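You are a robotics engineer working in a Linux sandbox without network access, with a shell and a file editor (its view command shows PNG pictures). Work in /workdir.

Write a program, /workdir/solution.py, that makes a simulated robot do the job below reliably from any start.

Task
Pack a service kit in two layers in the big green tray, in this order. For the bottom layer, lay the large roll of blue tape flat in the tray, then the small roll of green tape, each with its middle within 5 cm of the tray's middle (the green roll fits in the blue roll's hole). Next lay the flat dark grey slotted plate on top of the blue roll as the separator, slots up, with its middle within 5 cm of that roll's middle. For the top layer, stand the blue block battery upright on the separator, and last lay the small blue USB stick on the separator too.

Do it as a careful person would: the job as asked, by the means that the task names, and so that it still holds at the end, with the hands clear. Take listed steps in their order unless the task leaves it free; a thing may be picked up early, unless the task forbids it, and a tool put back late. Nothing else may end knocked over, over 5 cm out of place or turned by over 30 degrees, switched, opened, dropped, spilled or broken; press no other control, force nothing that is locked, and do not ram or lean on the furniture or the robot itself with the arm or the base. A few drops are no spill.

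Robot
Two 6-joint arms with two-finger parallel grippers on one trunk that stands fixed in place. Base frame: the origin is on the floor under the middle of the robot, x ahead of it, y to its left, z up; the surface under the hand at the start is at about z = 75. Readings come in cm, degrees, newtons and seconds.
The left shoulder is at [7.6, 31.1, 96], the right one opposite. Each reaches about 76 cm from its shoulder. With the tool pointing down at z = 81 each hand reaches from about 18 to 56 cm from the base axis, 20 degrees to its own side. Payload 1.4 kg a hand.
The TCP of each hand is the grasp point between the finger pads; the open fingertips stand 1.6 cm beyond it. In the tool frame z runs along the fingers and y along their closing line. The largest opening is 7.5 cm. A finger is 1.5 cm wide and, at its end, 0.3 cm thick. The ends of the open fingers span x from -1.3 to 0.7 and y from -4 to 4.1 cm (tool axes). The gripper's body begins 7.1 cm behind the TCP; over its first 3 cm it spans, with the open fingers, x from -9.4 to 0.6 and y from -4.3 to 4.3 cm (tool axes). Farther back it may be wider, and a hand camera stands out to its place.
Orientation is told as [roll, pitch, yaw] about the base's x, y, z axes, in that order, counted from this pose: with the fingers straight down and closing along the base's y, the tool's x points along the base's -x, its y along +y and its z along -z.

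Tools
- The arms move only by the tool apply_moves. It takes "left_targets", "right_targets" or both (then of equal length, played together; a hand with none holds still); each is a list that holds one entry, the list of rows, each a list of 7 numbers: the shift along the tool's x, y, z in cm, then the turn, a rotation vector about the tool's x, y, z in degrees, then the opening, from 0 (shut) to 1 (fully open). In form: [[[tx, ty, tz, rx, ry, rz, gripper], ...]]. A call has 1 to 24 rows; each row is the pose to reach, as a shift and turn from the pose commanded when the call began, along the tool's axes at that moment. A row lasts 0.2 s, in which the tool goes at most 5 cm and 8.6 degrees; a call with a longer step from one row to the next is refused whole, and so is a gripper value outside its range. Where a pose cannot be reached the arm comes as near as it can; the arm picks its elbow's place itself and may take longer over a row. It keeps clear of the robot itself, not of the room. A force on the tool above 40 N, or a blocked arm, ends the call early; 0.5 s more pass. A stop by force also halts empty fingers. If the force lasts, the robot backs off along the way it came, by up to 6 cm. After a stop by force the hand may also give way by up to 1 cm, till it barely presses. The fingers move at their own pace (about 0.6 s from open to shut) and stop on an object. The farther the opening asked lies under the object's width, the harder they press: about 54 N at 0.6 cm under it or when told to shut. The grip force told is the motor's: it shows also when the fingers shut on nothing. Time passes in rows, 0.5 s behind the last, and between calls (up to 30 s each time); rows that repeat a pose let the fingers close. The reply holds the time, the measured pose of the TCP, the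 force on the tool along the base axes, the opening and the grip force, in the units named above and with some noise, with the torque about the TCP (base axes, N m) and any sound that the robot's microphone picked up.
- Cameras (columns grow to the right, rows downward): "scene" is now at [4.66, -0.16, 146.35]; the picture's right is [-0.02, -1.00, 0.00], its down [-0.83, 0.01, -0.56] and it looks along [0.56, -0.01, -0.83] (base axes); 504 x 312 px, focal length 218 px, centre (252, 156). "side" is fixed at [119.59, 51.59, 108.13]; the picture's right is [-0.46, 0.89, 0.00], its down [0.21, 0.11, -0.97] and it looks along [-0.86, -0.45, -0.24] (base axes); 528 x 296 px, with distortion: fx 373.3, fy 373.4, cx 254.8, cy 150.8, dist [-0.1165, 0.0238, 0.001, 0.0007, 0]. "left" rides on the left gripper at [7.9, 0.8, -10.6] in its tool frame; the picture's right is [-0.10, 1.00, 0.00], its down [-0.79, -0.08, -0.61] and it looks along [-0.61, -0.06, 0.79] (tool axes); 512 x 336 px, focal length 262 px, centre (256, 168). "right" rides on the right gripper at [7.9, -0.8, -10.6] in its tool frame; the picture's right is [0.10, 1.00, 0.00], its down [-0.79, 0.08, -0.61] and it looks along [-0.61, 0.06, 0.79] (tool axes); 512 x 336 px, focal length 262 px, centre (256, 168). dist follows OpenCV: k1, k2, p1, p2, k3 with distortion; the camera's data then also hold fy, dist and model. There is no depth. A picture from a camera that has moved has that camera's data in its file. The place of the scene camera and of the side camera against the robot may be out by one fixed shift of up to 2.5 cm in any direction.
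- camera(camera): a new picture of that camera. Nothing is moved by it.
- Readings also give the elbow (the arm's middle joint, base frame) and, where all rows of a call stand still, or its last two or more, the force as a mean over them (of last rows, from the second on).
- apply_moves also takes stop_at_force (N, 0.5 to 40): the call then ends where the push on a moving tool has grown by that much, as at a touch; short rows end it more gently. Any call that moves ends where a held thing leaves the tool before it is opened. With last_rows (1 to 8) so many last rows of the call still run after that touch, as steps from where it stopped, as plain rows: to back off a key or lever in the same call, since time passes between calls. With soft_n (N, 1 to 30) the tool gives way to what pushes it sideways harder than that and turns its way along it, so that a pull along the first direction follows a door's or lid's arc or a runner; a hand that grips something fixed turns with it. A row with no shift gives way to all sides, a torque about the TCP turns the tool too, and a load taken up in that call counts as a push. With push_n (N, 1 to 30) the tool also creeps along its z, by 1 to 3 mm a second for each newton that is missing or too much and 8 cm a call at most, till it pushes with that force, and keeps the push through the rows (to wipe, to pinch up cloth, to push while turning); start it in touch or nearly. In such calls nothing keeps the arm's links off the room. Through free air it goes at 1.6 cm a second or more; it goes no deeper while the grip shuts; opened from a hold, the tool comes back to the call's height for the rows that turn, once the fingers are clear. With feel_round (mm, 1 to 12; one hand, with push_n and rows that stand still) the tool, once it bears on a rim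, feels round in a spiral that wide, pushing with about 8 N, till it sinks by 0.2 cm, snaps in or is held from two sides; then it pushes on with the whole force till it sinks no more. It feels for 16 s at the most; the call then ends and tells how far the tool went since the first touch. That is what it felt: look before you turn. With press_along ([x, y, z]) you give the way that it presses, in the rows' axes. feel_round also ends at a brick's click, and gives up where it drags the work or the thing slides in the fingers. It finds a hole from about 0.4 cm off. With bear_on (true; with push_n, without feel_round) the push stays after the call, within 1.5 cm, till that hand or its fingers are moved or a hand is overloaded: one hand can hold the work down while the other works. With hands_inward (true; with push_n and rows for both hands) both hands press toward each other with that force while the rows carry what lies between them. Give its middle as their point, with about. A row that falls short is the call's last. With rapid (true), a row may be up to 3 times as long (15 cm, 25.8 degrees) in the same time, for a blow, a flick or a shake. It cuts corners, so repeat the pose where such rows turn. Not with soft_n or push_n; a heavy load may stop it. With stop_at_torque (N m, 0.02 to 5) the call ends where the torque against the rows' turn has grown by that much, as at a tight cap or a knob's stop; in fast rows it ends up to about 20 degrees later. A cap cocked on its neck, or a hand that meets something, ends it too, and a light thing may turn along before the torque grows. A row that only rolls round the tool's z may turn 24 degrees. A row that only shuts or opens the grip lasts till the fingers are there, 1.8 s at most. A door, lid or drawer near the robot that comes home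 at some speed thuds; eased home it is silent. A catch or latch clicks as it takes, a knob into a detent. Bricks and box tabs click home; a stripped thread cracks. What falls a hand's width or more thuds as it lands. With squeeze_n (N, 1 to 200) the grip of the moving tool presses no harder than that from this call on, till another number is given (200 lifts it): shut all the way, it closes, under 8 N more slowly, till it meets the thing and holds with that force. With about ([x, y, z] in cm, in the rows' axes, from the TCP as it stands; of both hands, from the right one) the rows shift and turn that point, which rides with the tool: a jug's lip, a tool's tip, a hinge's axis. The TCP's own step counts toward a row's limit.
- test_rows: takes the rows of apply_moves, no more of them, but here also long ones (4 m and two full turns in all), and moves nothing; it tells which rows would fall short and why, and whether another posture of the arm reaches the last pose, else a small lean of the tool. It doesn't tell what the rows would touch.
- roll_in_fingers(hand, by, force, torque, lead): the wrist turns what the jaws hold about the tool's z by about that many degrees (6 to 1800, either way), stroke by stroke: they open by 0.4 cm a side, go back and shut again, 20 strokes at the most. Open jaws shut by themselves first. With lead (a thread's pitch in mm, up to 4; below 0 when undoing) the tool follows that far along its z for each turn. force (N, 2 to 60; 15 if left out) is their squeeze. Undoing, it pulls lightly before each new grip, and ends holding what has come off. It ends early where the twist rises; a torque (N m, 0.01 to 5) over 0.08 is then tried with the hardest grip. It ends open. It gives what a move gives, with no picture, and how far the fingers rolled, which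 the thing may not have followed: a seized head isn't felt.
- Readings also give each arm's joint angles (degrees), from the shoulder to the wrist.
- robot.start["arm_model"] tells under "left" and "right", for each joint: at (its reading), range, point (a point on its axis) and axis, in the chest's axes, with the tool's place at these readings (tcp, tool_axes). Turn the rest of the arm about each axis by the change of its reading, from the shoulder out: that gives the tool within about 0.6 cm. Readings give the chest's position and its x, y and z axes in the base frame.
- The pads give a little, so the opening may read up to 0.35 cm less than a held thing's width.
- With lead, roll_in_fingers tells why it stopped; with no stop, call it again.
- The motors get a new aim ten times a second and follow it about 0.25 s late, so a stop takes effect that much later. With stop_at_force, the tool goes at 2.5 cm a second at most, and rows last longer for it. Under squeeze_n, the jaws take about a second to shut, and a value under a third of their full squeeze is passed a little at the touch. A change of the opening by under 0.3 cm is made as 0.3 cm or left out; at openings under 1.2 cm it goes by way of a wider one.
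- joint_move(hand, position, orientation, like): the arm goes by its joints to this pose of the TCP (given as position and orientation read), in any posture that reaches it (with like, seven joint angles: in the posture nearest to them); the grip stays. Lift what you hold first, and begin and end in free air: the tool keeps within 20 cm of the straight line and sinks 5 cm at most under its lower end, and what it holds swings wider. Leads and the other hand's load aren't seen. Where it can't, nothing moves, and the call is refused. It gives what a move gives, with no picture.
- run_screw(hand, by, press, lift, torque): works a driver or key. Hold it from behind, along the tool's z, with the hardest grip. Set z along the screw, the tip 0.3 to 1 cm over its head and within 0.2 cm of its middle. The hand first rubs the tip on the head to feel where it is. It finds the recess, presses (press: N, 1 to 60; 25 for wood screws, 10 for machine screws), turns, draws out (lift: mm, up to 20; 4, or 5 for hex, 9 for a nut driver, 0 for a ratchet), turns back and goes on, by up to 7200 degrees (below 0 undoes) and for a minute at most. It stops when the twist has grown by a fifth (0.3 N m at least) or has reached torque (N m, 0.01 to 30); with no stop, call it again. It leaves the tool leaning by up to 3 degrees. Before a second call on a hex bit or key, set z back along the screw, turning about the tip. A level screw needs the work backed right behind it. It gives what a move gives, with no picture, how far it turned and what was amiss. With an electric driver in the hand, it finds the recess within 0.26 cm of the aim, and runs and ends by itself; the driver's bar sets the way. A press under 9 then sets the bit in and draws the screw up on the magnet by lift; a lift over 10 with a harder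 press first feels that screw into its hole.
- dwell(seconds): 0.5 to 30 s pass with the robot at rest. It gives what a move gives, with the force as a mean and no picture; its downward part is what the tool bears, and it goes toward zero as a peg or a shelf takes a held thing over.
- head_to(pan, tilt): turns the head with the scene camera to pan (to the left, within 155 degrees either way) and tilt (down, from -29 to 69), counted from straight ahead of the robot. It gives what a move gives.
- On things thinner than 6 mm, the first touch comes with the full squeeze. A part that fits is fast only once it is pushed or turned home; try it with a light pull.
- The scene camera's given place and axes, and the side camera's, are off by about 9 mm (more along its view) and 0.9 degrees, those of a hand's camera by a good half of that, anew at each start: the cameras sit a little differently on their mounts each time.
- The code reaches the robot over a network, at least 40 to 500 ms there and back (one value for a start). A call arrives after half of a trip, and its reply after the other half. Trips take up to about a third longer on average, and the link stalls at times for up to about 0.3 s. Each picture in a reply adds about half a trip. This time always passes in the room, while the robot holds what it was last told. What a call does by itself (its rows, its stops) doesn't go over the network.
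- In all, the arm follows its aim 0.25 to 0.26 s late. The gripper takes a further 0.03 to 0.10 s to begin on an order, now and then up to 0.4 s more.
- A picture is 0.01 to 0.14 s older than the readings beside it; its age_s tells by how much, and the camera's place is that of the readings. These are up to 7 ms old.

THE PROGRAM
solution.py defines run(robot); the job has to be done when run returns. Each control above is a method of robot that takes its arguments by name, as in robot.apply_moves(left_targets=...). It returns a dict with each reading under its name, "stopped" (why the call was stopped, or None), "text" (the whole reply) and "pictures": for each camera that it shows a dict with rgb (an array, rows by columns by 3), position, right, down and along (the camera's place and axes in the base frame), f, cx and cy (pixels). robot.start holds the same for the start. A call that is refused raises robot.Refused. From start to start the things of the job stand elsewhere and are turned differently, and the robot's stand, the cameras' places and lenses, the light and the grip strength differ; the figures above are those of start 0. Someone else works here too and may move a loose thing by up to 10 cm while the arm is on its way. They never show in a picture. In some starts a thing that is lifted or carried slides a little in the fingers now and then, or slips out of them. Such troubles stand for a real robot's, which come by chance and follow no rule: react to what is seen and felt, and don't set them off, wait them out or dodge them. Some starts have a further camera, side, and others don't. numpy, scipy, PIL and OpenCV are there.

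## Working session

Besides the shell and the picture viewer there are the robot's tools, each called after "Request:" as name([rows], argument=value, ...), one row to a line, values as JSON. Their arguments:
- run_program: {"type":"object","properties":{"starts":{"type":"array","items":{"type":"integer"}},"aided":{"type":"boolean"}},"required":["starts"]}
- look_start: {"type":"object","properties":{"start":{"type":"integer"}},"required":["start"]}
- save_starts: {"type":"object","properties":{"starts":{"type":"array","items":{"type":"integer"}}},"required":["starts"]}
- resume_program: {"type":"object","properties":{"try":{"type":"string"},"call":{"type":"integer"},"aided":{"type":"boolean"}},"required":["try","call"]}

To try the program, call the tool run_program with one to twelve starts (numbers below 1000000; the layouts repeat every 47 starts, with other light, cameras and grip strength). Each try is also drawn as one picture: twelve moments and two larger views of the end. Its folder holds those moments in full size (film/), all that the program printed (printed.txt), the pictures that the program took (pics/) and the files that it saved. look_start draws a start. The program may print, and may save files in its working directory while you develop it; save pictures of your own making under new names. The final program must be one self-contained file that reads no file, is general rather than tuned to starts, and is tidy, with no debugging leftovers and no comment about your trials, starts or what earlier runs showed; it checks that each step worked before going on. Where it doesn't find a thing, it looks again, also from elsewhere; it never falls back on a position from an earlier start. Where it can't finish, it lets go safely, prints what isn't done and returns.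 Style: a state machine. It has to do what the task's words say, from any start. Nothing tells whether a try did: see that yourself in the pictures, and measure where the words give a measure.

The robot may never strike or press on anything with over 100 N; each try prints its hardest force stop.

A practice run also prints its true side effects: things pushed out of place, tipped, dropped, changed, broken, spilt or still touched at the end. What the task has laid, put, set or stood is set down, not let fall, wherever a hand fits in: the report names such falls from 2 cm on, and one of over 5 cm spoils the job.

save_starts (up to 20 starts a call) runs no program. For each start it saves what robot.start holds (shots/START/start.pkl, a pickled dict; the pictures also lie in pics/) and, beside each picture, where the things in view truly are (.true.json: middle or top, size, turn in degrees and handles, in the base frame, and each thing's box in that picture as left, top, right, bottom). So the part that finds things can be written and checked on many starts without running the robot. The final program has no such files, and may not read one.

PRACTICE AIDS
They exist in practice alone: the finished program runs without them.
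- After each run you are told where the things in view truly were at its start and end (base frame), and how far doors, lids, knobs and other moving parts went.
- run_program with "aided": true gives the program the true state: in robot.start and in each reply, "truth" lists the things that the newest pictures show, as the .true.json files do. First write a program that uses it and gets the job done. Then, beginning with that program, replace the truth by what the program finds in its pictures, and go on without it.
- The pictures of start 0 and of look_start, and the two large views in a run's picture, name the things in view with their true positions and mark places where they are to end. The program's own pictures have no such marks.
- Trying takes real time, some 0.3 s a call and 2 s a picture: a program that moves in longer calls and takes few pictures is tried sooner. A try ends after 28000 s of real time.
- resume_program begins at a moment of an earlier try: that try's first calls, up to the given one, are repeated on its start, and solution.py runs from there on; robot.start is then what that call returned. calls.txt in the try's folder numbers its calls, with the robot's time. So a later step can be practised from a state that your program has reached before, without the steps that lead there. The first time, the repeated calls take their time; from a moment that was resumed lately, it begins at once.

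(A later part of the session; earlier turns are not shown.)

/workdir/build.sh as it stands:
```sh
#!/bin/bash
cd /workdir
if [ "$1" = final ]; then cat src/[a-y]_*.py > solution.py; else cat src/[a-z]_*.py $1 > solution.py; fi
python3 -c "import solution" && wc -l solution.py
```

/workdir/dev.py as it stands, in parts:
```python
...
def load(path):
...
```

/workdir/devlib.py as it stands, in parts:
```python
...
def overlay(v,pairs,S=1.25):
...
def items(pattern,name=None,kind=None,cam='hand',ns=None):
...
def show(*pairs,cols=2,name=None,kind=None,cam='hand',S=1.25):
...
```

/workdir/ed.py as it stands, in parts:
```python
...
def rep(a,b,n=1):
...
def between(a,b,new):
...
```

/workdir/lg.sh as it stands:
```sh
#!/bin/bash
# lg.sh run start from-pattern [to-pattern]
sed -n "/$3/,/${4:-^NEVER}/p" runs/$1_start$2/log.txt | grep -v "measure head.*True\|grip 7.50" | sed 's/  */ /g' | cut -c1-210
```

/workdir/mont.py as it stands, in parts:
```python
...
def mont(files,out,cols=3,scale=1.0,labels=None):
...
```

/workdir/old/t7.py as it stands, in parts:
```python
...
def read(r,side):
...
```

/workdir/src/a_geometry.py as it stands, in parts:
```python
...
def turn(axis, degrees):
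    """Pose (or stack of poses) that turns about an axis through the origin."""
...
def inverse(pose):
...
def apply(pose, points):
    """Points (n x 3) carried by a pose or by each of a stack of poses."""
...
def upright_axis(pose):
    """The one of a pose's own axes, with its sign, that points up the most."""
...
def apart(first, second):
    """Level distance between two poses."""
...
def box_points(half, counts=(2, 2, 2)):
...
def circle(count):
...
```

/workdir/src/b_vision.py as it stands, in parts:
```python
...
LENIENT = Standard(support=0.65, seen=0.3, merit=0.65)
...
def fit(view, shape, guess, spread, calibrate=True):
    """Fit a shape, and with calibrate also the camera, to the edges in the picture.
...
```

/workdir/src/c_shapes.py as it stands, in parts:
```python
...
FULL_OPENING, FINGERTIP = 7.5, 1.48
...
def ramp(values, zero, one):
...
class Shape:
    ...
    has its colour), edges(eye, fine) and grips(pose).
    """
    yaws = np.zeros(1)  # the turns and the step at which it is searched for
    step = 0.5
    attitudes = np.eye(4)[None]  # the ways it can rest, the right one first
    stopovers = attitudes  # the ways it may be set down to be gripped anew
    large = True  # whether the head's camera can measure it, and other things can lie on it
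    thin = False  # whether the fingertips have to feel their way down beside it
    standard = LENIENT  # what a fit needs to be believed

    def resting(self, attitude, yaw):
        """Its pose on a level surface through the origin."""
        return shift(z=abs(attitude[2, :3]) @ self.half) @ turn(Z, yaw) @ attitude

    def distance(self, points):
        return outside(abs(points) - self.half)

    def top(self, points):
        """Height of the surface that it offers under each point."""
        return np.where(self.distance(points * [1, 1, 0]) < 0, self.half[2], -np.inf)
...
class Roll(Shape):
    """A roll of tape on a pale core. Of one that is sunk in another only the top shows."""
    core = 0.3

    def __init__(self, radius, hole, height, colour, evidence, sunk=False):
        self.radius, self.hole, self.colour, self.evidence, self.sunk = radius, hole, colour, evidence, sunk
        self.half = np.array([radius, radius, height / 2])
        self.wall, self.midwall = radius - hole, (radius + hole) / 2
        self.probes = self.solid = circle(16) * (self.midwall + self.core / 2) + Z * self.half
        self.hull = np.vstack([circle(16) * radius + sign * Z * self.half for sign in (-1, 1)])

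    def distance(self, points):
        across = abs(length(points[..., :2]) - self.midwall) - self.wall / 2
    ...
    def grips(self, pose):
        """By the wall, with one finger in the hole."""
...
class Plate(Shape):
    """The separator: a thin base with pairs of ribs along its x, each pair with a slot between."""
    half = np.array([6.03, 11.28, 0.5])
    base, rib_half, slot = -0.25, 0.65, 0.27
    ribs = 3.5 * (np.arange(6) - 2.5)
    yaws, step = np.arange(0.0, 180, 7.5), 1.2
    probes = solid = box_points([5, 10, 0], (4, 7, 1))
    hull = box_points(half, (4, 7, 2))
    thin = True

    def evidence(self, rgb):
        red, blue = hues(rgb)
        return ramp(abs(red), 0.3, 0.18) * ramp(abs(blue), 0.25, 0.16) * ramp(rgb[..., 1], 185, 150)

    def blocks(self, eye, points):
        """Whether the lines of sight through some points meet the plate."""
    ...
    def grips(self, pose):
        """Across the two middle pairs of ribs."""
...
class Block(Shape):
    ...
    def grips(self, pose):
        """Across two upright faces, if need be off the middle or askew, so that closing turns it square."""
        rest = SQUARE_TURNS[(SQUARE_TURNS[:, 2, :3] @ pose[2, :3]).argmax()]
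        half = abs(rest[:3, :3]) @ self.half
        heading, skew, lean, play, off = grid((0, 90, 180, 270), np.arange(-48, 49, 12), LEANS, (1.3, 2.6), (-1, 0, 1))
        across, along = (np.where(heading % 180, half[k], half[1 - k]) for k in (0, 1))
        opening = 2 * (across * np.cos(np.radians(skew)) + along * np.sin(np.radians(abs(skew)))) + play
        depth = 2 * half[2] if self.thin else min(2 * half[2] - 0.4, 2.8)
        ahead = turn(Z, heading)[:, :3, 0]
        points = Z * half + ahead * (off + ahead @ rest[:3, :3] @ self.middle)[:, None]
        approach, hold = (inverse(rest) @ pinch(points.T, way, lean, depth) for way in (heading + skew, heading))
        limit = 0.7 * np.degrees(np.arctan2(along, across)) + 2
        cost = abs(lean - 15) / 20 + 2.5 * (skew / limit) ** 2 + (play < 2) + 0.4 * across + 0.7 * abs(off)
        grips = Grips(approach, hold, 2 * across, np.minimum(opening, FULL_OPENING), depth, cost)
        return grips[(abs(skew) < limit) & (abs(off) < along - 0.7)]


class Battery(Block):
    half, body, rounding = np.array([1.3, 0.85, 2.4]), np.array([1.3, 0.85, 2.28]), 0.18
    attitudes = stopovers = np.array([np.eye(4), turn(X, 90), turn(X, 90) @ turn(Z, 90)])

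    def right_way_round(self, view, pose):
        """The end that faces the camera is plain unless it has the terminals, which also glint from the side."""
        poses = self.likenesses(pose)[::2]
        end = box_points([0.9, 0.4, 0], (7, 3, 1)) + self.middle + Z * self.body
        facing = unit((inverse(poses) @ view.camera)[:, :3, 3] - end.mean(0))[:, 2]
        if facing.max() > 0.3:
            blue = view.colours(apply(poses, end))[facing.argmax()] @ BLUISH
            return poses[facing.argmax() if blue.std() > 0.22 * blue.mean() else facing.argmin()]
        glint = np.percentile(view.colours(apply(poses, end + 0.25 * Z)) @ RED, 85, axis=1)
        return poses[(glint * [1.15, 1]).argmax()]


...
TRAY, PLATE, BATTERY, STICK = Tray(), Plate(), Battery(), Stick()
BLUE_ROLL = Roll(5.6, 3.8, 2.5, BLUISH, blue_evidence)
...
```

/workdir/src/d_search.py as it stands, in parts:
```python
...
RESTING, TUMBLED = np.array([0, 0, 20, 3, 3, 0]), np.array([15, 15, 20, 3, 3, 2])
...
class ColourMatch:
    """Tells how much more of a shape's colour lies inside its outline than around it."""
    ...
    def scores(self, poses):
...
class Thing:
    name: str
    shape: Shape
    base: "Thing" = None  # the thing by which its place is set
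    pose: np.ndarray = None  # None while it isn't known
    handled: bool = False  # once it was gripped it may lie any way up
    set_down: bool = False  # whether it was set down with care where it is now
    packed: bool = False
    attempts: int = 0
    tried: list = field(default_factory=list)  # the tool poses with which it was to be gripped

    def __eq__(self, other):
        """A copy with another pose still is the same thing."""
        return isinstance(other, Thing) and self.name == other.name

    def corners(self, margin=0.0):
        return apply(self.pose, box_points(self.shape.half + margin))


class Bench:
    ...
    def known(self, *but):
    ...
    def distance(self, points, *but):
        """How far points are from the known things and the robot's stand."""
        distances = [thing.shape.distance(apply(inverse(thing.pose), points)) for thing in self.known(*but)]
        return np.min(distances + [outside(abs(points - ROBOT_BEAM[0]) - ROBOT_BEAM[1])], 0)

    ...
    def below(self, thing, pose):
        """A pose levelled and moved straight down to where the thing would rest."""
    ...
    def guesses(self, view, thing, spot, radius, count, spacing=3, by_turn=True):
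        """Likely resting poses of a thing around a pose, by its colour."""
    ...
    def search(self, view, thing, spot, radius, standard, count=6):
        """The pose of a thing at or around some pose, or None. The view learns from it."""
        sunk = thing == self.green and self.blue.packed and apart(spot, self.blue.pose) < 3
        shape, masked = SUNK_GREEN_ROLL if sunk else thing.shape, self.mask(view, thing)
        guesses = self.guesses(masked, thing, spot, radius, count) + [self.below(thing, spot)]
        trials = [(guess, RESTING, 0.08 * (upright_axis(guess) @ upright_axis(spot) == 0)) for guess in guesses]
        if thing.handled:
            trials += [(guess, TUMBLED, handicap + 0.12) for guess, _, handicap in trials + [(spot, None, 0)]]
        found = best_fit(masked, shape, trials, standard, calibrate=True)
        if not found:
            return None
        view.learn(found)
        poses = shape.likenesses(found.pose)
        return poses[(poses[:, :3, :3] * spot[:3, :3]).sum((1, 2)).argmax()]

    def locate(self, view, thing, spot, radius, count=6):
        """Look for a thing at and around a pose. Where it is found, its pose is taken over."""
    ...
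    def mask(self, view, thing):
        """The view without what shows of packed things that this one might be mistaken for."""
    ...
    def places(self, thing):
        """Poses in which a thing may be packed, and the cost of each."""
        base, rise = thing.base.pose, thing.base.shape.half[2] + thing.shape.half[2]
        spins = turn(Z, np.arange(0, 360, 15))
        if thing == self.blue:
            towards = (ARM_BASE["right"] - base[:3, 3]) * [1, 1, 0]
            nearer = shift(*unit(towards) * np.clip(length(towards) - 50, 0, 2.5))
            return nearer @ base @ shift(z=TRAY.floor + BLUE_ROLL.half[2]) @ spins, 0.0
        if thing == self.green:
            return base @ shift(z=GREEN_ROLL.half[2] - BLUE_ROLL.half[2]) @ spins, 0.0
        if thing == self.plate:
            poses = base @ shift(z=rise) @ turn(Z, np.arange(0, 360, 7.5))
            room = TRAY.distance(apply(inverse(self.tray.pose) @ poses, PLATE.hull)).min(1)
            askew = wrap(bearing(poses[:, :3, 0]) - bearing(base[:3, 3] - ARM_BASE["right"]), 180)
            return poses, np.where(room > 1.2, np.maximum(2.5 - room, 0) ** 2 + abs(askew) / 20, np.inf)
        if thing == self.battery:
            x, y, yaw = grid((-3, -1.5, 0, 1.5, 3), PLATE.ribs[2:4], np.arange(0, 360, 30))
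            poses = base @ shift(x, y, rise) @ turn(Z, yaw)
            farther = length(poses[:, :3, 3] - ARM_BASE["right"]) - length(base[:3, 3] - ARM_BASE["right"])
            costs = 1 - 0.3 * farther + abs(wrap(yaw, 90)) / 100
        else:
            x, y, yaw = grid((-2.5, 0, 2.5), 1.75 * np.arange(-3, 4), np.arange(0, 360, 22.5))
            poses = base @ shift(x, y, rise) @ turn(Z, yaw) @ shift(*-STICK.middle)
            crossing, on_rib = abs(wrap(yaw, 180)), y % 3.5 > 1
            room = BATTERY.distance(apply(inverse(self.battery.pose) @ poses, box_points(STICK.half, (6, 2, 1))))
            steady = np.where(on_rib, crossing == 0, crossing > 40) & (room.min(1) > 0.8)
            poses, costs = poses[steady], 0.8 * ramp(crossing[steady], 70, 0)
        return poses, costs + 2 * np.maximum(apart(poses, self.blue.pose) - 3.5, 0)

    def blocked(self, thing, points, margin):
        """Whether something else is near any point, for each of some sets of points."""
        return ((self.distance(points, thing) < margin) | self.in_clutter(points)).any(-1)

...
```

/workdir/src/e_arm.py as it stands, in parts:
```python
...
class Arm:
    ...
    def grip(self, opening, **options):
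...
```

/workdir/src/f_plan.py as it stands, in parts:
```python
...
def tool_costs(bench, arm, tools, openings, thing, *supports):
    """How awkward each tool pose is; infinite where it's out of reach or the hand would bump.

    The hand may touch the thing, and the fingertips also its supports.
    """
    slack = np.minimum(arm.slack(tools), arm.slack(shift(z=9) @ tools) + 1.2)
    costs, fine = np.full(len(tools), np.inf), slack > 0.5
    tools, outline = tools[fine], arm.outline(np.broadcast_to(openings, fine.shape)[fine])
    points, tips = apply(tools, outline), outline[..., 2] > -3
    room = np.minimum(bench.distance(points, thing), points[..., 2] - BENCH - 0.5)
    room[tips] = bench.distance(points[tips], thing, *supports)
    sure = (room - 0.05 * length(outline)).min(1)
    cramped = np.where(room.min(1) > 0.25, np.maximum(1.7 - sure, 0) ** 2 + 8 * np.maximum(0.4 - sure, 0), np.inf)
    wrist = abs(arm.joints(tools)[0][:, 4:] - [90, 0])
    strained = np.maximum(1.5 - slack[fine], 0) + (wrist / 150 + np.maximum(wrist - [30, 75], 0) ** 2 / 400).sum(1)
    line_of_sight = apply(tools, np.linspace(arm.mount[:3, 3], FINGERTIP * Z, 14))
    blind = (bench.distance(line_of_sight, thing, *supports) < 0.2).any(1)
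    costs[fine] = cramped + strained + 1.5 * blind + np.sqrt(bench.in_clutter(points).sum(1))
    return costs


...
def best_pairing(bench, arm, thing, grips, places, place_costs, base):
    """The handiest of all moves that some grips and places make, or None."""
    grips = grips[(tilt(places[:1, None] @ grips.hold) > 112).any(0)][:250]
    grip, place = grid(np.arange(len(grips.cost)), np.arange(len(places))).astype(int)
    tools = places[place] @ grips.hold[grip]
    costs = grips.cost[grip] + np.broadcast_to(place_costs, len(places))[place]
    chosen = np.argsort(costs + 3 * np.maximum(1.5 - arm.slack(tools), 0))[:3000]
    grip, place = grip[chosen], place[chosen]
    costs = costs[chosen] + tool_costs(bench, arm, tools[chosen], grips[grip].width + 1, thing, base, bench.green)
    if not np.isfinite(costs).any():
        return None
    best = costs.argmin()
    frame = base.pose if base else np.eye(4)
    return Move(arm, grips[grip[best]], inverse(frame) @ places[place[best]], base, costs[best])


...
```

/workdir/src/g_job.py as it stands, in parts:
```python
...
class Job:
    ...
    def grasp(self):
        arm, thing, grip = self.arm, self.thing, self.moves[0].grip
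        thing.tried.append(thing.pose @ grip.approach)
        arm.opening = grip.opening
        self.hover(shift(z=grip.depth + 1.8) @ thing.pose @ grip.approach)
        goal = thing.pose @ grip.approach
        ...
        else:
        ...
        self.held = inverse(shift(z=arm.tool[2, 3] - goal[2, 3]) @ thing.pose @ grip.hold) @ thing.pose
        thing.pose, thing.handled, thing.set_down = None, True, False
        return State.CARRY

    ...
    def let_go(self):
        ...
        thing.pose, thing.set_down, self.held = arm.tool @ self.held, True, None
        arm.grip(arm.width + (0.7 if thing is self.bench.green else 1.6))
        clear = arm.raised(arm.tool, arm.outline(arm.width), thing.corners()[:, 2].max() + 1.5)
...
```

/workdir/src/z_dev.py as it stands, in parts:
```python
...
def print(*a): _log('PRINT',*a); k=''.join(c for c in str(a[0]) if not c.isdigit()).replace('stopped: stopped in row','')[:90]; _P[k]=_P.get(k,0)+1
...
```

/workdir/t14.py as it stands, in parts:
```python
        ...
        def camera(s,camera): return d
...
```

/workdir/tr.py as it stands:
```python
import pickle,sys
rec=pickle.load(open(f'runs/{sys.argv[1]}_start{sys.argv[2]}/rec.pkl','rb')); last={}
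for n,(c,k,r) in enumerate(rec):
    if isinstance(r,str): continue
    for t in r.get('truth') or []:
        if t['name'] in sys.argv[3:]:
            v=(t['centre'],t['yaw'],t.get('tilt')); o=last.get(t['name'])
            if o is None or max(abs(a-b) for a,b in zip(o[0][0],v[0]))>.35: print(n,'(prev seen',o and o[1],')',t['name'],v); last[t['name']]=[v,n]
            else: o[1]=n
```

```bash
cd /workdir && ./lg.sh 015 53 "PLAN battery" | grep -v "INSPECT\|settle\|green tray" | head -100
```

```text
[308] PLAN battery
[308] plan right cost 8.68 lean 15.00 w 2.60 open 5.67 skew 24.00 q [19.45 63.72 50.9 54.6 97.56 29.92] [48.79 53.81 60.95 52.5 90.85 3.43] place [3. 1.75 2.9 ]
[308] GRASP battery
[312] confirm battery True none [ 54.75 -12.74 77.4 ] yaw -77 tilt 0 ERR [ 0.15 0.06 -0. ] yaw -180 truetilt 0
[319] grip 0.00 3.02
[319] CARRY battery
[322] SET_DOWN battery
[324] heldfit 1.00/0.5/0.86/0 d [-0.97 0.95 21.91 -0.14 -0.11 0.04] [38.49 7.82 83.54] yaw -23 tilt 2 ERR [-0.11 0.32 0.14] yaw 178 truetilt 1
[324] measure hand slotted plate True 0.98/0.4/0.49/1 [37.67 4.54 78.4 ] yaw 46 tilt 0 ERR [0.07 0.24 0. ] yaw -178 truetilt 0
[330] heldfit 1.00/0.5/0.84/0 d [-0.03 0.08 1.53 -0. -0.02 0.01] [38.53 7.91 82.57] yaw -43 tilt 0 ERR [ 0.13 0.21 -0.03] yaw -180 truetilt 1
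[330] measure hand slotted plate True 0.99/0.4/0.54/0 [37.75 4.39 78.4 ] yaw 46 tilt 0 ERR [0.15 0.09 0. ] yaw -178 truetilt 0
[342] touch [ 0.54 -0.56 -0.23 0.08 0.05 0.01]
[343] grip 4.62 4.61
[344] VERIFY battery
[349] measure hand slotted plate True 0.92/0.5/0.60/0 [37.68 4.41 78.4 ] yaw 46 tilt 0 ERR [0.08 0.11 0. ] yaw -178 truetilt 0
[349] measure hand battery True 1.00/1.0/0.96/0 [38.67 7.98 81.3 ] yaw -42 tilt 0 ERR [0.07 0.18 0. ] yaw -178 truetilt 0
[349] SURVEY battery
[355] measure hand USB stick True 1.00/1.0/0.89/0 [ 67.6 -16.49 75.45] yaw 89 tilt 0 ERR [-0.3 -0.19 0.05] yaw 2 truetilt 0
[358] measure hand USB stick True 1.00/1.0/0.92/0 [ 67.86 -16.14 75.45] yaw 90 tilt 0 ERR [-0.04 0.16 0.05] yaw 3 truetilt 0
[358] PLAN USB stick
[358] plan right cost 4.51 lean 40.00 w 5.80 open 7.50 skew 12.00 q [12.42 72.09 46.05 23.87 90.13 1.19] [ 42.56 31.49 113.9 -3.34 87.6 -1.83] place [-0. -2.8 0.95]
[358] GRASP USB stick
[362] confirm USB stick True 1.00/1.0/0.93/0 [ 67.93 -16.48 75.45] yaw 90 tilt 0 ERR [ 0.03 -0.18 0.05] yaw 3 truetilt 0
[371] touch [-0.05 -0.27 -0.15 0.05 -0.06 -0.11]
[372] grip 0.00 5.83
[372] CARRY USB stick
[375] SET_DOWN USB stick
[377] heldfit 1.00/0.9/0.93/0 d [-1.4 -1.9 3.38 -0.09 0.08 0.13] [39.97 2.74 82.51] yaw 139 tilt 3 ERR [ 0.07 0.34 -0.09] yaw 20 truetilt 10
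[377] measure hand slotted plate True 0.96/0.6/0.58/1 [37.48 4.45 78.4 ] yaw 45 tilt 0 ERR [-0.12 0.15 0. ] yaw -179 truetilt 0
[380] heldfit 0.97/0.9/0.95/0 d [-0.56 -0.73 0.27 -0.06 -0.03 0.01] [39.34 2.43 80.52] yaw 136 tilt 1 ERR [0.04 0.13 0.12] yaw 19 truetilt 7
[380] measure hand slotted plate True 0.89/0.6/0.58/0 [37.87 4.57 78.4 ] yaw 45 tilt 0 ERR [0.27 0.27 0. ] yaw -179 truetilt 0
[389] touch [ 1.94 -2.29 0.09 0.59 0.53 0.45]
[390] grip 7.43 7.42
[391] VERIFY USB stick
[396] measure hand slotted plate True 0.87/0.6/0.73/0 [37.39 4.29 78.4 ] yaw 47 tilt 0 ERR [-0.11 0.19 0. ] yaw -179 truetilt 0
[396] measure hand battery True 1.00/0.9/0.95/0 [35.92 10.81 80.2 ] yaw -155 tilt 90 ERR [-0.08 0.21 0. ] yaw -109 truetilt 90
[396] measure hand USB stick True 1.00/1.0/0.93/0 [40.43 3.17 79.35] yaw 116 tilt 0 ERR [ 0.03 0.27 -0.05] yaw 1 truetilt 0
[396] SURVEY USB stick
[402] measure hand battery True 1.00/1.0/1.00/1 [35.96 10.89 80.2 ] yaw 7 tilt 90 ERR [-0.04 0.29 0. ] yaw 53 truetilt 90
[402] PLAN battery
[407] measure hand battery True 0.92/1.0/0.97/0 [36.46 10.27 80.2 ] yaw -119 tilt 90 ERR [ 0.46 -0.33 0. ] yaw -73 truetilt 90
[407] plan left cost 5.08 lean 35.00 w 1.70 open 4.30 skew 0.00 q [ 29.29 14.25 136.08 -3.51 79.64 -14.71] [ 63.02 66.9 66.27 73.48 139.37 -58.8 ] place [-1.5 -1.75 2.9 ]
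[407] GRASP battery
[411] confirm battery True 1.00/0.8/0.87/0 [36.04 10.6 80.2 ] yaw -109 tilt 90 ERR [ 0.04 -0. 0. ] yaw -63 truetilt 90
[414] grip 0.00 1.66
[414] CARRY battery
[418] SET_DOWN battery
[420] heldfit 0.73/0.4/0.65/0 d [ 0.12 -0.25 -0.08 0.07 0.08 0.01] [37.62 2.04 84.42] yaw -132 tilt 1 ERR [-0.08 -0.46 0.42] yaw 180 truetilt 1
[420] measure hand slotted plate True 0.98/0.7/0.71/2 [37.65 3.63 78.4 ] yaw 46 tilt 0 ERR [ 0.15 -0.47 0. ] yaw 180 truetilt 0
[427] heldfit 0.78/0.4/0.67/0 d [ 0.29 0.24 0.83 0.01 0.04 -0.05] [37.78 1.43 82.29] yaw -134 tilt 1 ERR [ 0.08 -0.57 0.29] yaw -180 truetilt 1
[427] measure hand slotted plate True 0.97/0.7/0.69/0 [37.73 3.62 78.4 ] yaw 46 tilt 0 ERR [ 0.23 -0.48 0. ] yaw 180 truetilt 0
[431] touch [-0.63 -0.13 -0.02 0.04 -0.18 0.27]
[432] grip 3.26 3.28
[433] VERIFY battery
[439] measure hand slotted plate True 0.97/0.7/0.68/3 [38.02 4.21 78.4 ] yaw 47 tilt 0 ERR [ 0.52 0.11 -0. ] yaw -179 truetilt 0
[439] measure hand battery False none [37.97 1.14 81.56]
[439] measure hand USB stick False none [40.43 3.17 79.35]
[439] PRINT battery, verify: it is not seen to lie as it should
[439] RECOVER battery
[439] SURVEY battery
[445] measure hand battery True 1.00/1.0/0.72/0 [38.05 1.67 81.3 ] yaw -132 tilt 0 ERR [ 0.25 -0.03 0. ] yaw -178 truetilt 0
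[445] SURVEY battery
[451] measure hand USB stick False none [40.43 3.17 79.35]
[455] measure hand USB stick False none [ 78.52 -24.18 75.88]
[458] measure hand USB stick False none [ 69.22 -37.82 75.88]
[461] measure hand USB stick False none [36. 2. 79.35]
[464] measure hand USB stick False none [44. 10. 75.85]
[467] measure hand USB stick False none [48. 6. 75.85]
[470] measure hand USB stick False none [40. 14. 75.85]
[473] measure hand USB stick False none [52. 2. 75.85]
[476] measure hand USB stick False none [52. -6. 75.85]
[481] measure hand USB stick True 0.94/0.8/0.86/0 [40.8 2.11 78.4 ] yaw 106 tilt 44 ERR [ 0.4 -0.79 -1. ] yaw -9 truetilt 0
[484] measure hand USB stick False none [40.8 2.11 78.4 ]
[487] measure hand USB stick False none [52. 18. 75.85]
[492] measure hand USB stick False none [ 52. -14. 75.85]
[495] measure hand USB stick False none [ 40. -18. 75.45]
[499] measure hand USB stick False none [40. 26. 75.45]
[502] measure hand USB stick False none [48. 26. 75.45]
[505] measure hand USB stick False none [32. 26. 75.45]
[508] measure hand USB stick False none [ 24. -18. 75.45]
[511] measure hand USB stick False none [56. 26. 75.45]
[514] measure hand USB stick False none [24. 26. 75.45]
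[515] PRINT USB stick, inspect: the left arm: it does not follow its aim
[515] RECOVER USB stick
[515] SURVEY USB stick
[520] measure hand USB stick False none [ 78.52 -24.18 75.88]
[523] measure hand USB stick False none [ 69.22 -37.82 75.88]
[526] measure hand USB stick False none [40.7 2.48 79.78]
[529] measure hand USB stick False none [36. 2. 79.35]
[532] measure hand USB stick False none [44. 10. 75.85]
[535] measure hand USB stick False none [40. 14. 75.85]
[538] measure hand USB stick False none [48. 6. 75.85]
[541] measure hand USB stick False none [52. 2. 75.85]
[546] measure hand USB stick True 0.91/0.8/0.88/0 [41.17 1.99 78.67] yaw -90 tilt 32 ERR [ 0.77 -0.91 -0.73] yaw 155 truetilt 0
[549] measure hand USB stick True 0.94/0.8/0.65/0 [40.73 2.47 79.35] yaw 113 tilt 0 ERR [ 0.33 -0.43 -0.05] yaw -2 truetilt 0
[549] SURVEY USB stick
[551] FINISH USB stick
[551] cal [-0. 0.16 -0.05 -0.76 1.07 0.62 -0.13]
[551] cal [ 0.01 0.08 -0.03 -2.12 0.19 -0. -0.4 ]
[551] final blue roll [37.42 4.68 76.65] yaw -45 tilt 0 ERR [ 0.12 -0.32 0.05] yaw 86 truetilt 0
```

```bash
cd /workdir && cat > t24.py <<'E'
exec(open('devlib.py').read())
show(('015_start53',[362,377,380,396]),cols=2,name='USB stick')
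E
python3 t24.py; python3 tr.py 015 53 'block battery' | tail -22;  python3 tr.py 015 53 'usb stick' | tail -12
```

```text
0 (prev seen None ) block battery ([54.6, -12.8, 77.4], 103.0, 0)
320 (prev seen 319 ) block battery ([54.2, -13.0, 85.5], 103.0, 1)
321 (prev seen 320 ) block battery ([38.6, 7.4, 85.3], 159.0, 2)
322 (prev seen 321 ) block battery ([38.6, 7.5, 83.4], 159.0, 1)
325 (prev seen 324 ) block battery ([38.2, 7.7, 81.9], 139.0, 1)
326 (prev seen 325 ) block battery ([38.3, 7.6, 82.3], 138.0, 1)
337 (prev seen 336 ) block battery ([38.5, 7.6, 81.7], 136.0, 2)
343 (prev seen 342 ) block battery ([38.6, 7.8, 81.3], 136.0, 0)
390 (prev seen 389 ) block battery ([36.1, 10.7, 80.2], -56.0, 90)
415 (prev seen 414 ) block battery ([35.4, 11.0, 85.2], 150.0, 89)
416 (prev seen 415 ) block battery ([37.7, 2.7, 87.6], 49.0, 1)
418 (prev seen 417 ) block battery ([37.7, 2.5, 84.0], 48.0, 1)
421 (prev seen 420 ) block battery ([37.9, 2.2, 82.0], 47.0, 0)
428 (prev seen 427 ) block battery ([37.7, 2.0, 81.6], 46.0, 1)
0 (prev seen None ) usb stick ([67.9, -16.3, 75.4], 87.0, 0)
372 (prev seen 371 ) usb stick ([68.0, -16.9, 75.7], 85.0, 9)
373 (prev seen 372 ) usb stick ([67.4, -17.0, 85.1], 85.0, 10)
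374 (prev seen 373 ) usb stick ([39.7, 2.2, 85.9], 120.0, 10)
375 (prev seen 374 ) usb stick ([39.9, 2.4, 82.6], 119.0, 10)
378 (prev seen 377 ) usb stick ([39.3, 2.3, 80.5], 117.0, 7)
381 (prev seen 380 ) usb stick ([39.8, 2.4, 79.8], 116.0, 7)
385 (prev seen 384 ) usb stick ([40.2, 2.7, 79.8], 116.0, 6)
390 (prev seen 389 ) usb stick ([40.5, 3.0, 79.4], 115.0, 0)
```

View /workdir/v/a.png

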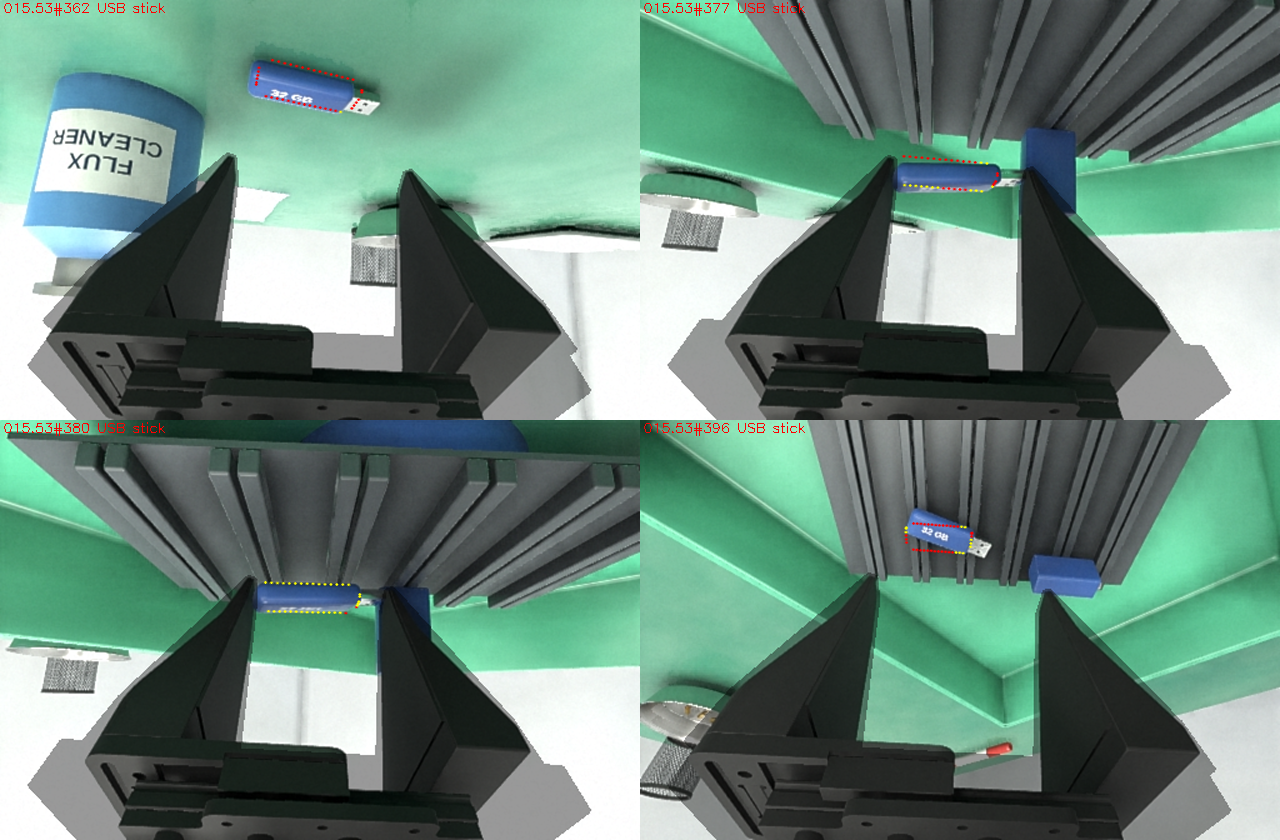

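```bash
cd /workdir && cat > t24.py <<'E'
exec(open('devlib.py').read())
ims=[]
for e in items('015_start75','slotted plate',ns=[195,256]):
    b,t,v=e['bench'],e['thing'],e['view']; m=b.mask(v,t); spot=e['guesses'][0]
    print('spot err',(spot-e['true'])[:3,3])
    for g in b.guesses(m,t,spot,12,6)+[b.below(t,spot),e['true']]:
        r=fit(m,t.shape,g,RESTING); ap=v.camera@inverse(r.camera)@r.pose
        print((g-e['true'])[:2,3],(r.pose-e['true'])[:2,3],round(r.support,2),round(r.seen,2),ColourMatch(m,t.shape).scores(ap[None])[0].round(2),(r.errors@inverse(v.doubt)@r.errors).round())
    ims.append(overlay(v,[(t.shape,spot)]))
for e in items('015_start53','blue roll',ns=[26,38]): ims.append(overlay(e['view'],[(BLUE_ROLL,e['guesses'][0])]))
mont(ims,'v/a.png',2,1.0,['']*4)
E
python3 t24.py
```

```text
spot err [ 0.12 -0.02  0.  ]
[ 1.32 -2.42] [ 2.04 -2.4 ] 0.64 0.59 0.52 13.0
[-1.08  1.18] [ 0.19 -0.21] 0.81 0.51 0.49 6.0
[ 2.52 -6.02] [ 3.66 -5.3 ] 0.42 0.65 0.46 7.0
[-2.28  1.18] [-2.79  2.81] 0.23 0.38 0.34 1.0
[ 0.12 -1.22] [ 1.18 -1.17] 0.14 0.6 0.35 11.0
[ 0.12 -1.22] [-1.01 -0.53] 0.22 0.36 0.34 1.0
[ 0.12 -0.02] [ 0.22 -0.21] 0.81 0.51 0.49 6.0
[0. 0.] [ 0.22 -0.21] 0.82 0.51 0.49 6.0
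spot err [0.19 0.02 0.  ]
[ 1.39 -2.38] [ 2.31 -2.88] 0.65 0.6 0.54 36.0
[-1.01  0.02] [ 0.62 -0.29] 0.8 0.51 0.48 10.0
[ 3.79 -2.38] [ 3.96 -2.28] 0.25 0.46 0.39 1.0
[ 2.59 -5.98] [ 3.33 -6.23] 0.22 0.7 0.36 8.0
[-2.21  3.62] [-1.99  3.48] 0.77 0.41 0.36 13.0
[ 2.59 -5.98] [ 3.83 -5.84] 0.43 0.68 0.49 4.0
[0.19 0.02] [ 0.62 -0.29] 0.8 0.51 0.48 10.0
[0. 0.] [ 0.46 -0.22] 0.78 0.51 0.5 6.0
```

View /workdir/v/a.png

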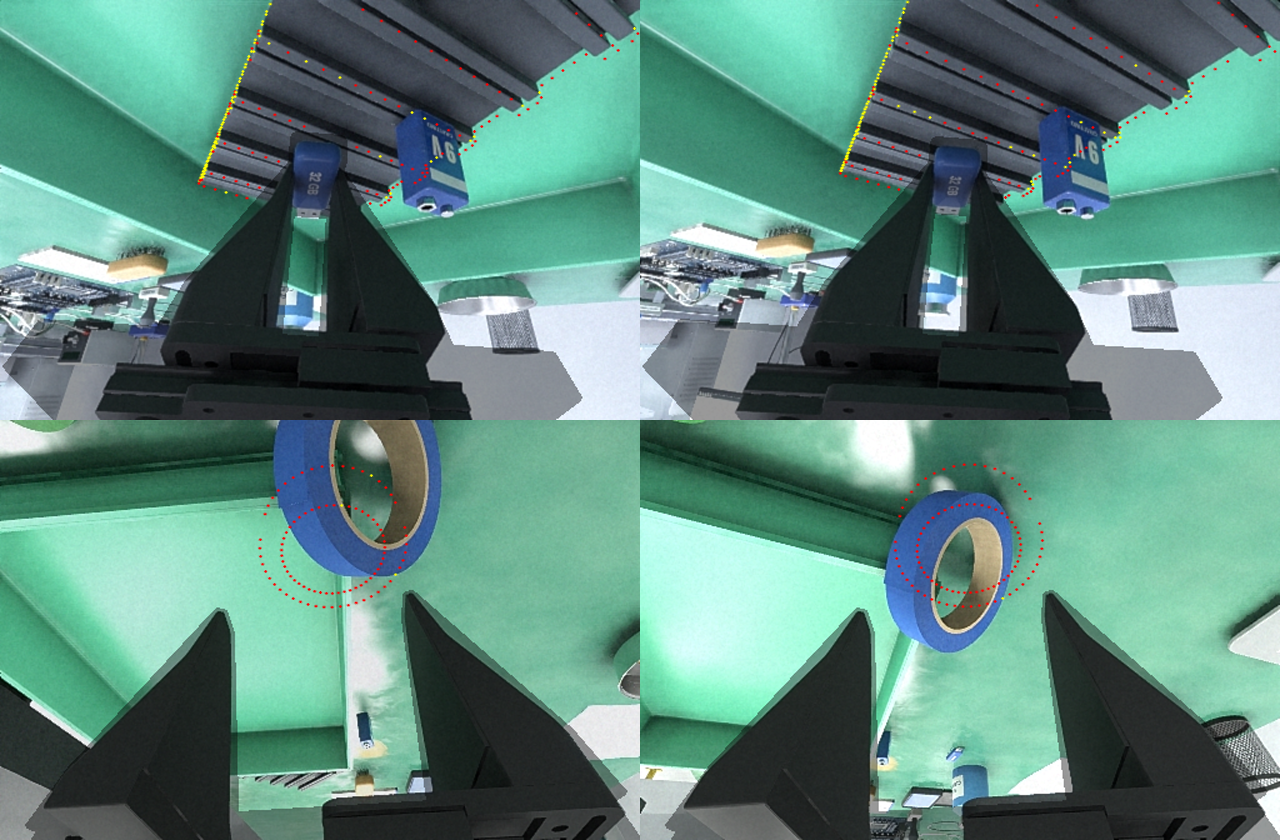

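```bash
cd /workdir && python3 - <<'E'
import pickle,numpy as np
np.set_printoptions(precision=1,suppress=True,linewidth=200)
rec=pickle.load(open('runs/015_start53/rec.pkl','rb'))
for n in (509,512,515,516,517):
    c=rec[n]; print(n,c[0],{k:np.array(v)[0][[0,-1]] if 'targets' in k else v for k,v in c[1].items()}); r=c[2]; print(r['left_position'],r['left_orientation'],r['left_joint angles'],r['left_wrist_force'],r['stopped'],r['text'][:300])
E
```

```text
509 apply_moves {'left_targets': array([[ -0.1,   0.3,  -0. ,  -0. ,  -0. ,  -0.2,   1. ],
       [ 14.6,  47.6,  -3.1,  -7.9,  -1.2, -49.2,   1. ]])}
[50.49, 25.52, 90.0] [-1.1, -9.2, -5.2] [5.3, 43.0, 0.0, 62.9, 64.9, 88.9, 0.1] [-3.2, 0.3, -1.4] None time: 894.1
left_position: [50.49, 25.52, 90.0]
left_orientation: [-1.1, -9.2, -5.2]
left_wrist_force: [-3.2, 0.3, -1.4]
left_moment: [0.0, 0.0, -0.01]
left_grip_width: 7.45
left_gripper_force: 0.1
left_joint angles: [5.3, 43.0, 0.0, 62.9, 64.9, 88.9, 0.1]
left_elbow: [25.87, 28.11, 115.29]
right_po
512 apply_moves {'left_targets': array([[ 0.3, -0. , -0.2,  0. ,  0. ,  0.2,  1. ],
       [31.4, -0.9, -5.1,  4. ,  0.1, 22.6,  1. ]])}
[20.21, 27.69, 90.67] [-1.2, -9.7, -26.8] [9.7, -27.1, 0.0, 140.9, 57.2, 86.0, -16.9] [3.0, 1.0, 1.2] None time: 899.4
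left_position: [20.21, 27.69, 90.67]
left_orientation: [-1.2, -9.7, -26.8]
left_wrist_force: [3.0, 1.0, 1.2]
left_moment: [0.03, 0.02, 0.03]
left_grip_width: 7.45
left_gripper_force: 0.1
left_joint angles: [9.7, -27.1, 0.0, 140.9, 57.2, 86.0, -16.9]
left_elbow: [-3.9, 31.7, 119.48]
left 
515 apply_moves {'left_targets': array([[ -0.4,  -0.1,  -0.1,  -0. ,   0.1,  -0.3,   1. ],
       [-18.7, -23.6,   3.9,  -4.1,   0.7, -20. ,   1. ]])}
[20.2, 27.64, 90.67] [-1.2, -9.7, -27.0] [9.9, -27.1, 0.0, 140.9, 57.2, 86.0, -16.9] [-0.6, 1.7, -1.5] None time: 902.1
left_position: [20.2, 27.64, 90.67]
left_orientation: [-1.2, -9.7, -27.0]
left_wrist_force: [-0.6, 1.7, -1.5]
left_moment: [0.0, -0.03, 0.02]
left_grip_width: 7.45
left_gripper_force: 0.1
left_joint angles: [9.9, -27.1, 0.0, 140.9, 57.2, 86.0, -16.9]
left_elbow: [-3.9, 31.7, 119.48]
left
516 apply_moves {'left_targets': array([[ -0.1,   0.2,  -0.2,  -0.1,   0.2,  -1. ,   1. ],
       [ -0.5,  15.2, -10. ,  -4.1,   8.3, -51.5,   1. ]])}
[25.97, 41.66, 100.27] [-1.6, 0.2, 23.8] [-30.2, 1.1, 0.0, 98.4, 80.9, 88.4, -6.3] [-2.6, -2.4, -2.2] None time: 905.1
left_position: [25.97, 41.66, 100.27]
left_orientation: [-1.6, 0.2, 23.8]
left_wrist_force: [-2.6, -2.4, -2.2]
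left_moment: [0.01, -0.03, -0.06]
left_grip_width: 7.45
left_gripper_force: 0.1
left_joint angles: [-30.2, 1.1, 0.0, 98.4, 80.9, 88.4, -6.3]
left_elbow: [8.21, 31.29, 122.39]
ri
517 camera {'camera': 'scene'}Traceback (most recent call last):
  File "<stdin>", line 5, in <module>
KeyError: 'left_position'
```

```bash
cd /workdir && cp -r src old/src_015 && python3 - <<'E'
from ed import *
# skew limit
rep("limit = 0.7 * np.degrees(np.arctan2(along, across)) + 2","limit = 0.7 * np.degrees(np.arctan2(along, across))")
# berth
rep("""    standard = LENIENT  # what a fit needs to be believed
""","""    standard = LENIENT  # what a fit needs to be believed
    berth = 0.0  # how much farther the hand keeps from it, since it topples easily
    release = 1.6  # how far the fingers open to let it go
""")
rep("""turn(X, 90) @ turn(Z, 90)])
""","""turn(X, 90) @ turn(Z, 90)])
    berth = 1.2
""")
rep("""        distances = [thing.shape.distance(apply(inverse(thing.pose), points)) for thing in self.known(*but)]
""","""        distances = [thing.shape.distance(apply(inverse(thing.pose), points)) - thing.shape.berth
                     for thing in self.known(*but)]
""")
rep("grips[grip].width + 1, thing, base, bench.green)","openings, thing, base, bench.green)")
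rep("""    grip, place = grip[chosen], place[chosen]
""","""    grip, place = grip[chosen], place[chosen]
    openings = np.minimum(grips[grip].width + thing.shape.release, FULL_OPENING)
""")
rep("arm.grip(arm.width + (0.7 if thing is self.bench.green else 1.6))","arm.grip(arm.width + thing.shape.release)")
rep("""        self.wall, self.midwall = radius - hole, (radius + hole) / 2
""","""        self.wall, self.midwall, self.release = radius - hole, (radius + hole) / 2, 0.42 * hole
""")
rep("np.where(room.min(1) > 0.25,","np.where(room.min(1) > -0.4,")
# leaning attitudes
rep('''    core = 0.3
''','''    core = 0.3
    attitudes = leaning((35, 65), ways=8)
''')
rep('''    yaws, step = np.arange(0.0, 180, 7.5), 1.2
''','''    yaws, step = np.arange(0.0, 180, 7.5), 1.2
    attitudes = np.array([np.eye(4), turn(X, 22), turn(X, -22), turn(Y, 40), turn(Y, -40)])
''')
rep("attitudes = leaning((35, 65), ways=8)","attitudes = turn(np.vstack([0 * Z, 35 * circle(8), 65 * circle(8)]), 1.0)")
# prior for packed things
rep("""        trials = [(guess, RESTING, 0.08 * (upright_axis(guess) @ upright_axis(spot) == 0)) for guess in guesses]
""","""        trials = [(guess, RESTING, 0.08 * (abs(guess[2, :3] @ spot[2, :3]) < 0.95)
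                   + 0.12 * (thing.packed and apart(guess, spot) > 0.1)) for guess in guesses]
""")
# later things
rep("""        thing.pose, thing.handled, thing.set_down = None, True, False
""","""        thing.pose, thing.handled = None, True
        for later in self.bench.kit[self.bench.kit.index(thing):]:
            later.set_down = False
""")
rep("set_down: bool = False  # whether it was set down with care where it is now","set_down: bool = False  # whether it was set down with care where it is now, and in its turn")
between("            room = BATTERY.distance(","\n    def blocked",'''            costs = np.where(np.where(on_rib, crossing == 0, crossing > 40), 0.8 * ramp(crossing, 70, 0), np.inf)
        room = self.distance(apply(poses, box_points(thing.shape.half, (6, 2, 2))), thing, *self.kit[:3]).min(1)
        costs += 2 * np.maximum(apart(poses, self.blue.pose) - 3.5, 0)
        free = (room > 0) & np.isfinite(costs)
        return poses[free], costs[free]
''')
E
./build.sh && grep -n "trials" -A1 src/d_search.py | sed -n 1,30p; (python3 t14.py 4 $(seq 0 17) > v/o1.txt & python3 t14.py 4 $(seq 18 35) > v/o2.txt; wait; cat v/o1.txt v/o2.txt)
```

```text
1642 solution.py
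51:def best_fit(view, shape, trials, standard, calibrate):
52-    """The most convincing fit, or None. A trial is a guess, its spread and a handicap."""
--
54:    for guess, spread, handicap in trials:
55-        result = fit(view, shape, guess, spread, calibrate)
--
188:        trials = [(guess, RESTING, 0.08 * (abs(guess[2, :3] @ spot[2, :3]) < 0.95)
189-                   + 0.12 * (thing.packed and apart(guess, spot) > 0.1)) for guess in guesses]
--
191:            trials += [(guess, TUMBLED, handicap + 0.12) for guess, _, handicap in trials + [(spot, None, 0)]]
192:        found = best_fit(masked, shape, trials, standard, calibrate=True)
193-        if not found:
0 0.2s/0.0s MOVE 2.9 w1.8 sk12 lean 35 q[ 44. 113.  37.] room 7.2 clut 0 
1 0.2s/4.6s MOVE 4.7 w1.8 sk24 lean 42 q[ 35.  64. -32.] room 2.0 clut 0 TUG 4.8 [-2.8 -4.8] lean 40 q[ 35.  81. -11.] room 2.0 clut 0
2 0.1s/2.5s MOVE 11.8 w1.8 sk0 lean 48 q[33. 98.  7.] room 1.6 clut 0 TUG 7.0 [-2.8 -4.8] lean 55 q[35. 73. 48.] room 2.2 clut 0
3 0.0s/2.1s MOVE 13.9 w5.8 sk0 lean 53 q[38. 91.  1.] room 18.2 clut 0 TUG 4.6 [-5.5  0. ] lean 55 q[ 44.  93. -58.] room 14.7 clut 0
4 0.1s/1.5s None TUG 10.7 [-4.8 -2.8] lean 60 q[ 31.  61. -79.] room 3.5 clut 0
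5 0.1s/2.4s MOVE 7.5 w1.8 sk24 lean 48 q[40. 98.  7.] room 5.1 clut 0 TUG 5.2 [-4.8 -2.8] lean 50 q[ 42.  80. -69.] room 3.2 clut 0
6 0.2s/4.9s MOVE 5.4 w1.8 sk36 lean 45 q[ 42.  60. -35.] room 7.0 clut 0 TUG 4.1 [-4.8 -2.8] lean 40 q[40. 90. -0.] room 3.7 clut 0
7 0.5s/0.0s MOVE 2.6 w5.8 sk0 lean 20 q[56. 92.  6.] room 1.5 clut 0 
8 0.2s/0.0s MOVE 3.7 w5.8 sk0 lean 30 q[48. 97. 12.] room 7.6 clut 0 
9 0.2s/3.9s MOVE 5.9 w1.8 sk24 lean 45 q[ 39.  64. -29.] room 4.6 clut 0 TUG 4.8 [-4.8 -2.8] lean 45 q[ 38.  81. -39.] room 4.9 clut 0
10 0.4s/0.0s MOVE 2.7 w5.8 sk0 lean 25 q[ 45.  79. -24.] room 3.7 clut 0 
11 0.3s/0.0s MOVE 2.4 w1.8 sk12 lean 25 q[44. 88. -5.] room 3.2 clut 0 
12 0.5s/0.0s MOVE 2.1 w1.8 sk0 lean 15 q[ 56. 102.  53.] room 6.2 clut 0 
13 0.4s/0.0s MOVE 3.1 w1.8 sk36 lean 20 q[49. 94. 11.] room 2.4 clut 0 
14 0.2s/0.0s MOVE 2.5 w1.8 sk0 lean 30 q[ 53.  83. -13.] room 15.1 clut 0 
15 0.2s/0.0s MOVE 2.5 w1.8 sk0 lean 20 q[50. 92.  4.] room 9.5 clut 0 
16 0.2s/4.4s MOVE 7.5 w1.8 sk36 lean 40 q[ 47.  75. -19.] room 1.1 clut 3 TUG 4.5 [-4.8 -2.8] lean 45 q[ 43.  68. -54.] room 1.2 clut 0
17 0.2s/0.0s MOVE 3.3 w5.8 sk0 lean 42 q[ 47.  65. -30.] room 10.0 clut 0 
18 0.3s/0.0s MOVE 2.0 w1.8 sk0 lean 25 q[47. 93.  6.] room 7.4 clut 0 
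19 0.1s/2.3s MOVE 13.5 w1.8 sk48 lean 48 q[ 36. 100.   9.] room 0.7 clut 11 TUG 9.7 [-4.8 -2.8] lean 50 q[45. 87. 58.] room 1.4 clut 9
20 0.5s/0.0s MOVE 2.3 w5.8 sk0 lean 20 q[47. 92.  7.] room 9.1 clut 0 
21 0.2s/0.0s MOVE 3.5 w5.8 sk0 lean 40 q[47. 89. -1.] room 1.7 clut 0 
22 0.7s/0.0s MOVE 1.6 w1.8 sk0 lean 15 q[ 73.  84. -22.] room 11.2 clut 0 
23 0.1s/2.5s MOVE 19.0 w1.8 sk24 lean 50 q[ 35. 112.  20.] room 0.5 clut 5 TUG 17.7 [-0.  -5.5] lean 45 q[ 33.  68. -54.] room -0.2 clut 0
24 0.4s/0.0s MOVE 2.8 w5.8 sk0 lean 30 q[55. 97. 12.] room 3.5 clut 0 
25 0.7s/0.0s MOVE 1.8 w1.8 sk0 lean 15 q[ 82. 103.  60.] room 9.4 clut 0 
26 0.3s/0.0s MOVE 3.4 w5.8 sk0 lean 35 q[ 49.  63. -46.] room 6.8 clut 0 
27 0.5s/0.0s MOVE 2.7 w5.8 sk0 lean 20 q[ 75.  71. -68.] room 2.0 clut 0 
28 0.4s/0.0s MOVE 3.3 w1.8 sk12 lean 25 q[ 53.  72. -44.] room 2.4 clut 0 
29 0.2s/0.0s MOVE 4.0 w1.8 sk24 lean 42 q[ 37. 108.  21.] room 7.8 clut 0 
30 0.2s/0.0s MOVE 3.0 w1.8 sk12 lean 35 q[ 49.  68. -36.] room 11.9 clut 0 
31 1.0s/0.0s MOVE 2.4 w1.8 sk12 lean 15 q[105.  76. -72.] room 1.7 clut 0 
32 0.1s/2.9s MOVE 9.1 w1.8 sk12 lean 45 q[ 36.  77. -14.] room 4.1 clut 5 TUG 4.9 [-5.5  0. ] lean 55 q[ 51.  62. -82.] room 2.9 clut 0
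33 0.2s/5.9s MOVE 4.6 w1.8 sk24 lean 42 q[ 41.  56. -47.] room 2.7 clut 0 TUG 4.0 [-2.8 -4.8] lean 40 q[ 41.  70. -25.] room 2.4 clut 0
34 0.2s/0.0s MOVE 2.7 w1.8 sk0 lean 35 q[ 45.  71. -29.] room 10.5 clut 0 
35 0.3s/0.0s MOVE 2.7 w5.8 sk0 lean 30 q[56. 86. -7.] room 5.7 clut 0 
```

```bash
cd /workdir && cat > t24.py <<'E'
exec(open('devlib.py').read())
ims=[]
for pat,n in (('015_start80',153),('015_start53',292),('015_start79',146),('015_start66',179)):
  for e in items(pat,'battery',ns=[n]):
    b,t,v=e['bench'],e['thing'],e['view']; b.locate(v,t,e['true'],3); print((t.pose-e['true'])[:3,3])
    f=fit(v,TRAY,b.tray.pose,np.array([0,0,1,.5,.5,0]),False)
    ims.append(overlay(v,[(TRAY,f.pose),(BATTERY,t.pose)]))
mont(ims,'v/a.png',2,1.0,['']*4)
E
python3 t24.py
```

```text
[-0.05  0.13  0.  ]
[ 0.42  0.27 -0.  ]
[-0.02  0.07 -0.  ]
[ 0.09  0.07 -0.  ]
```

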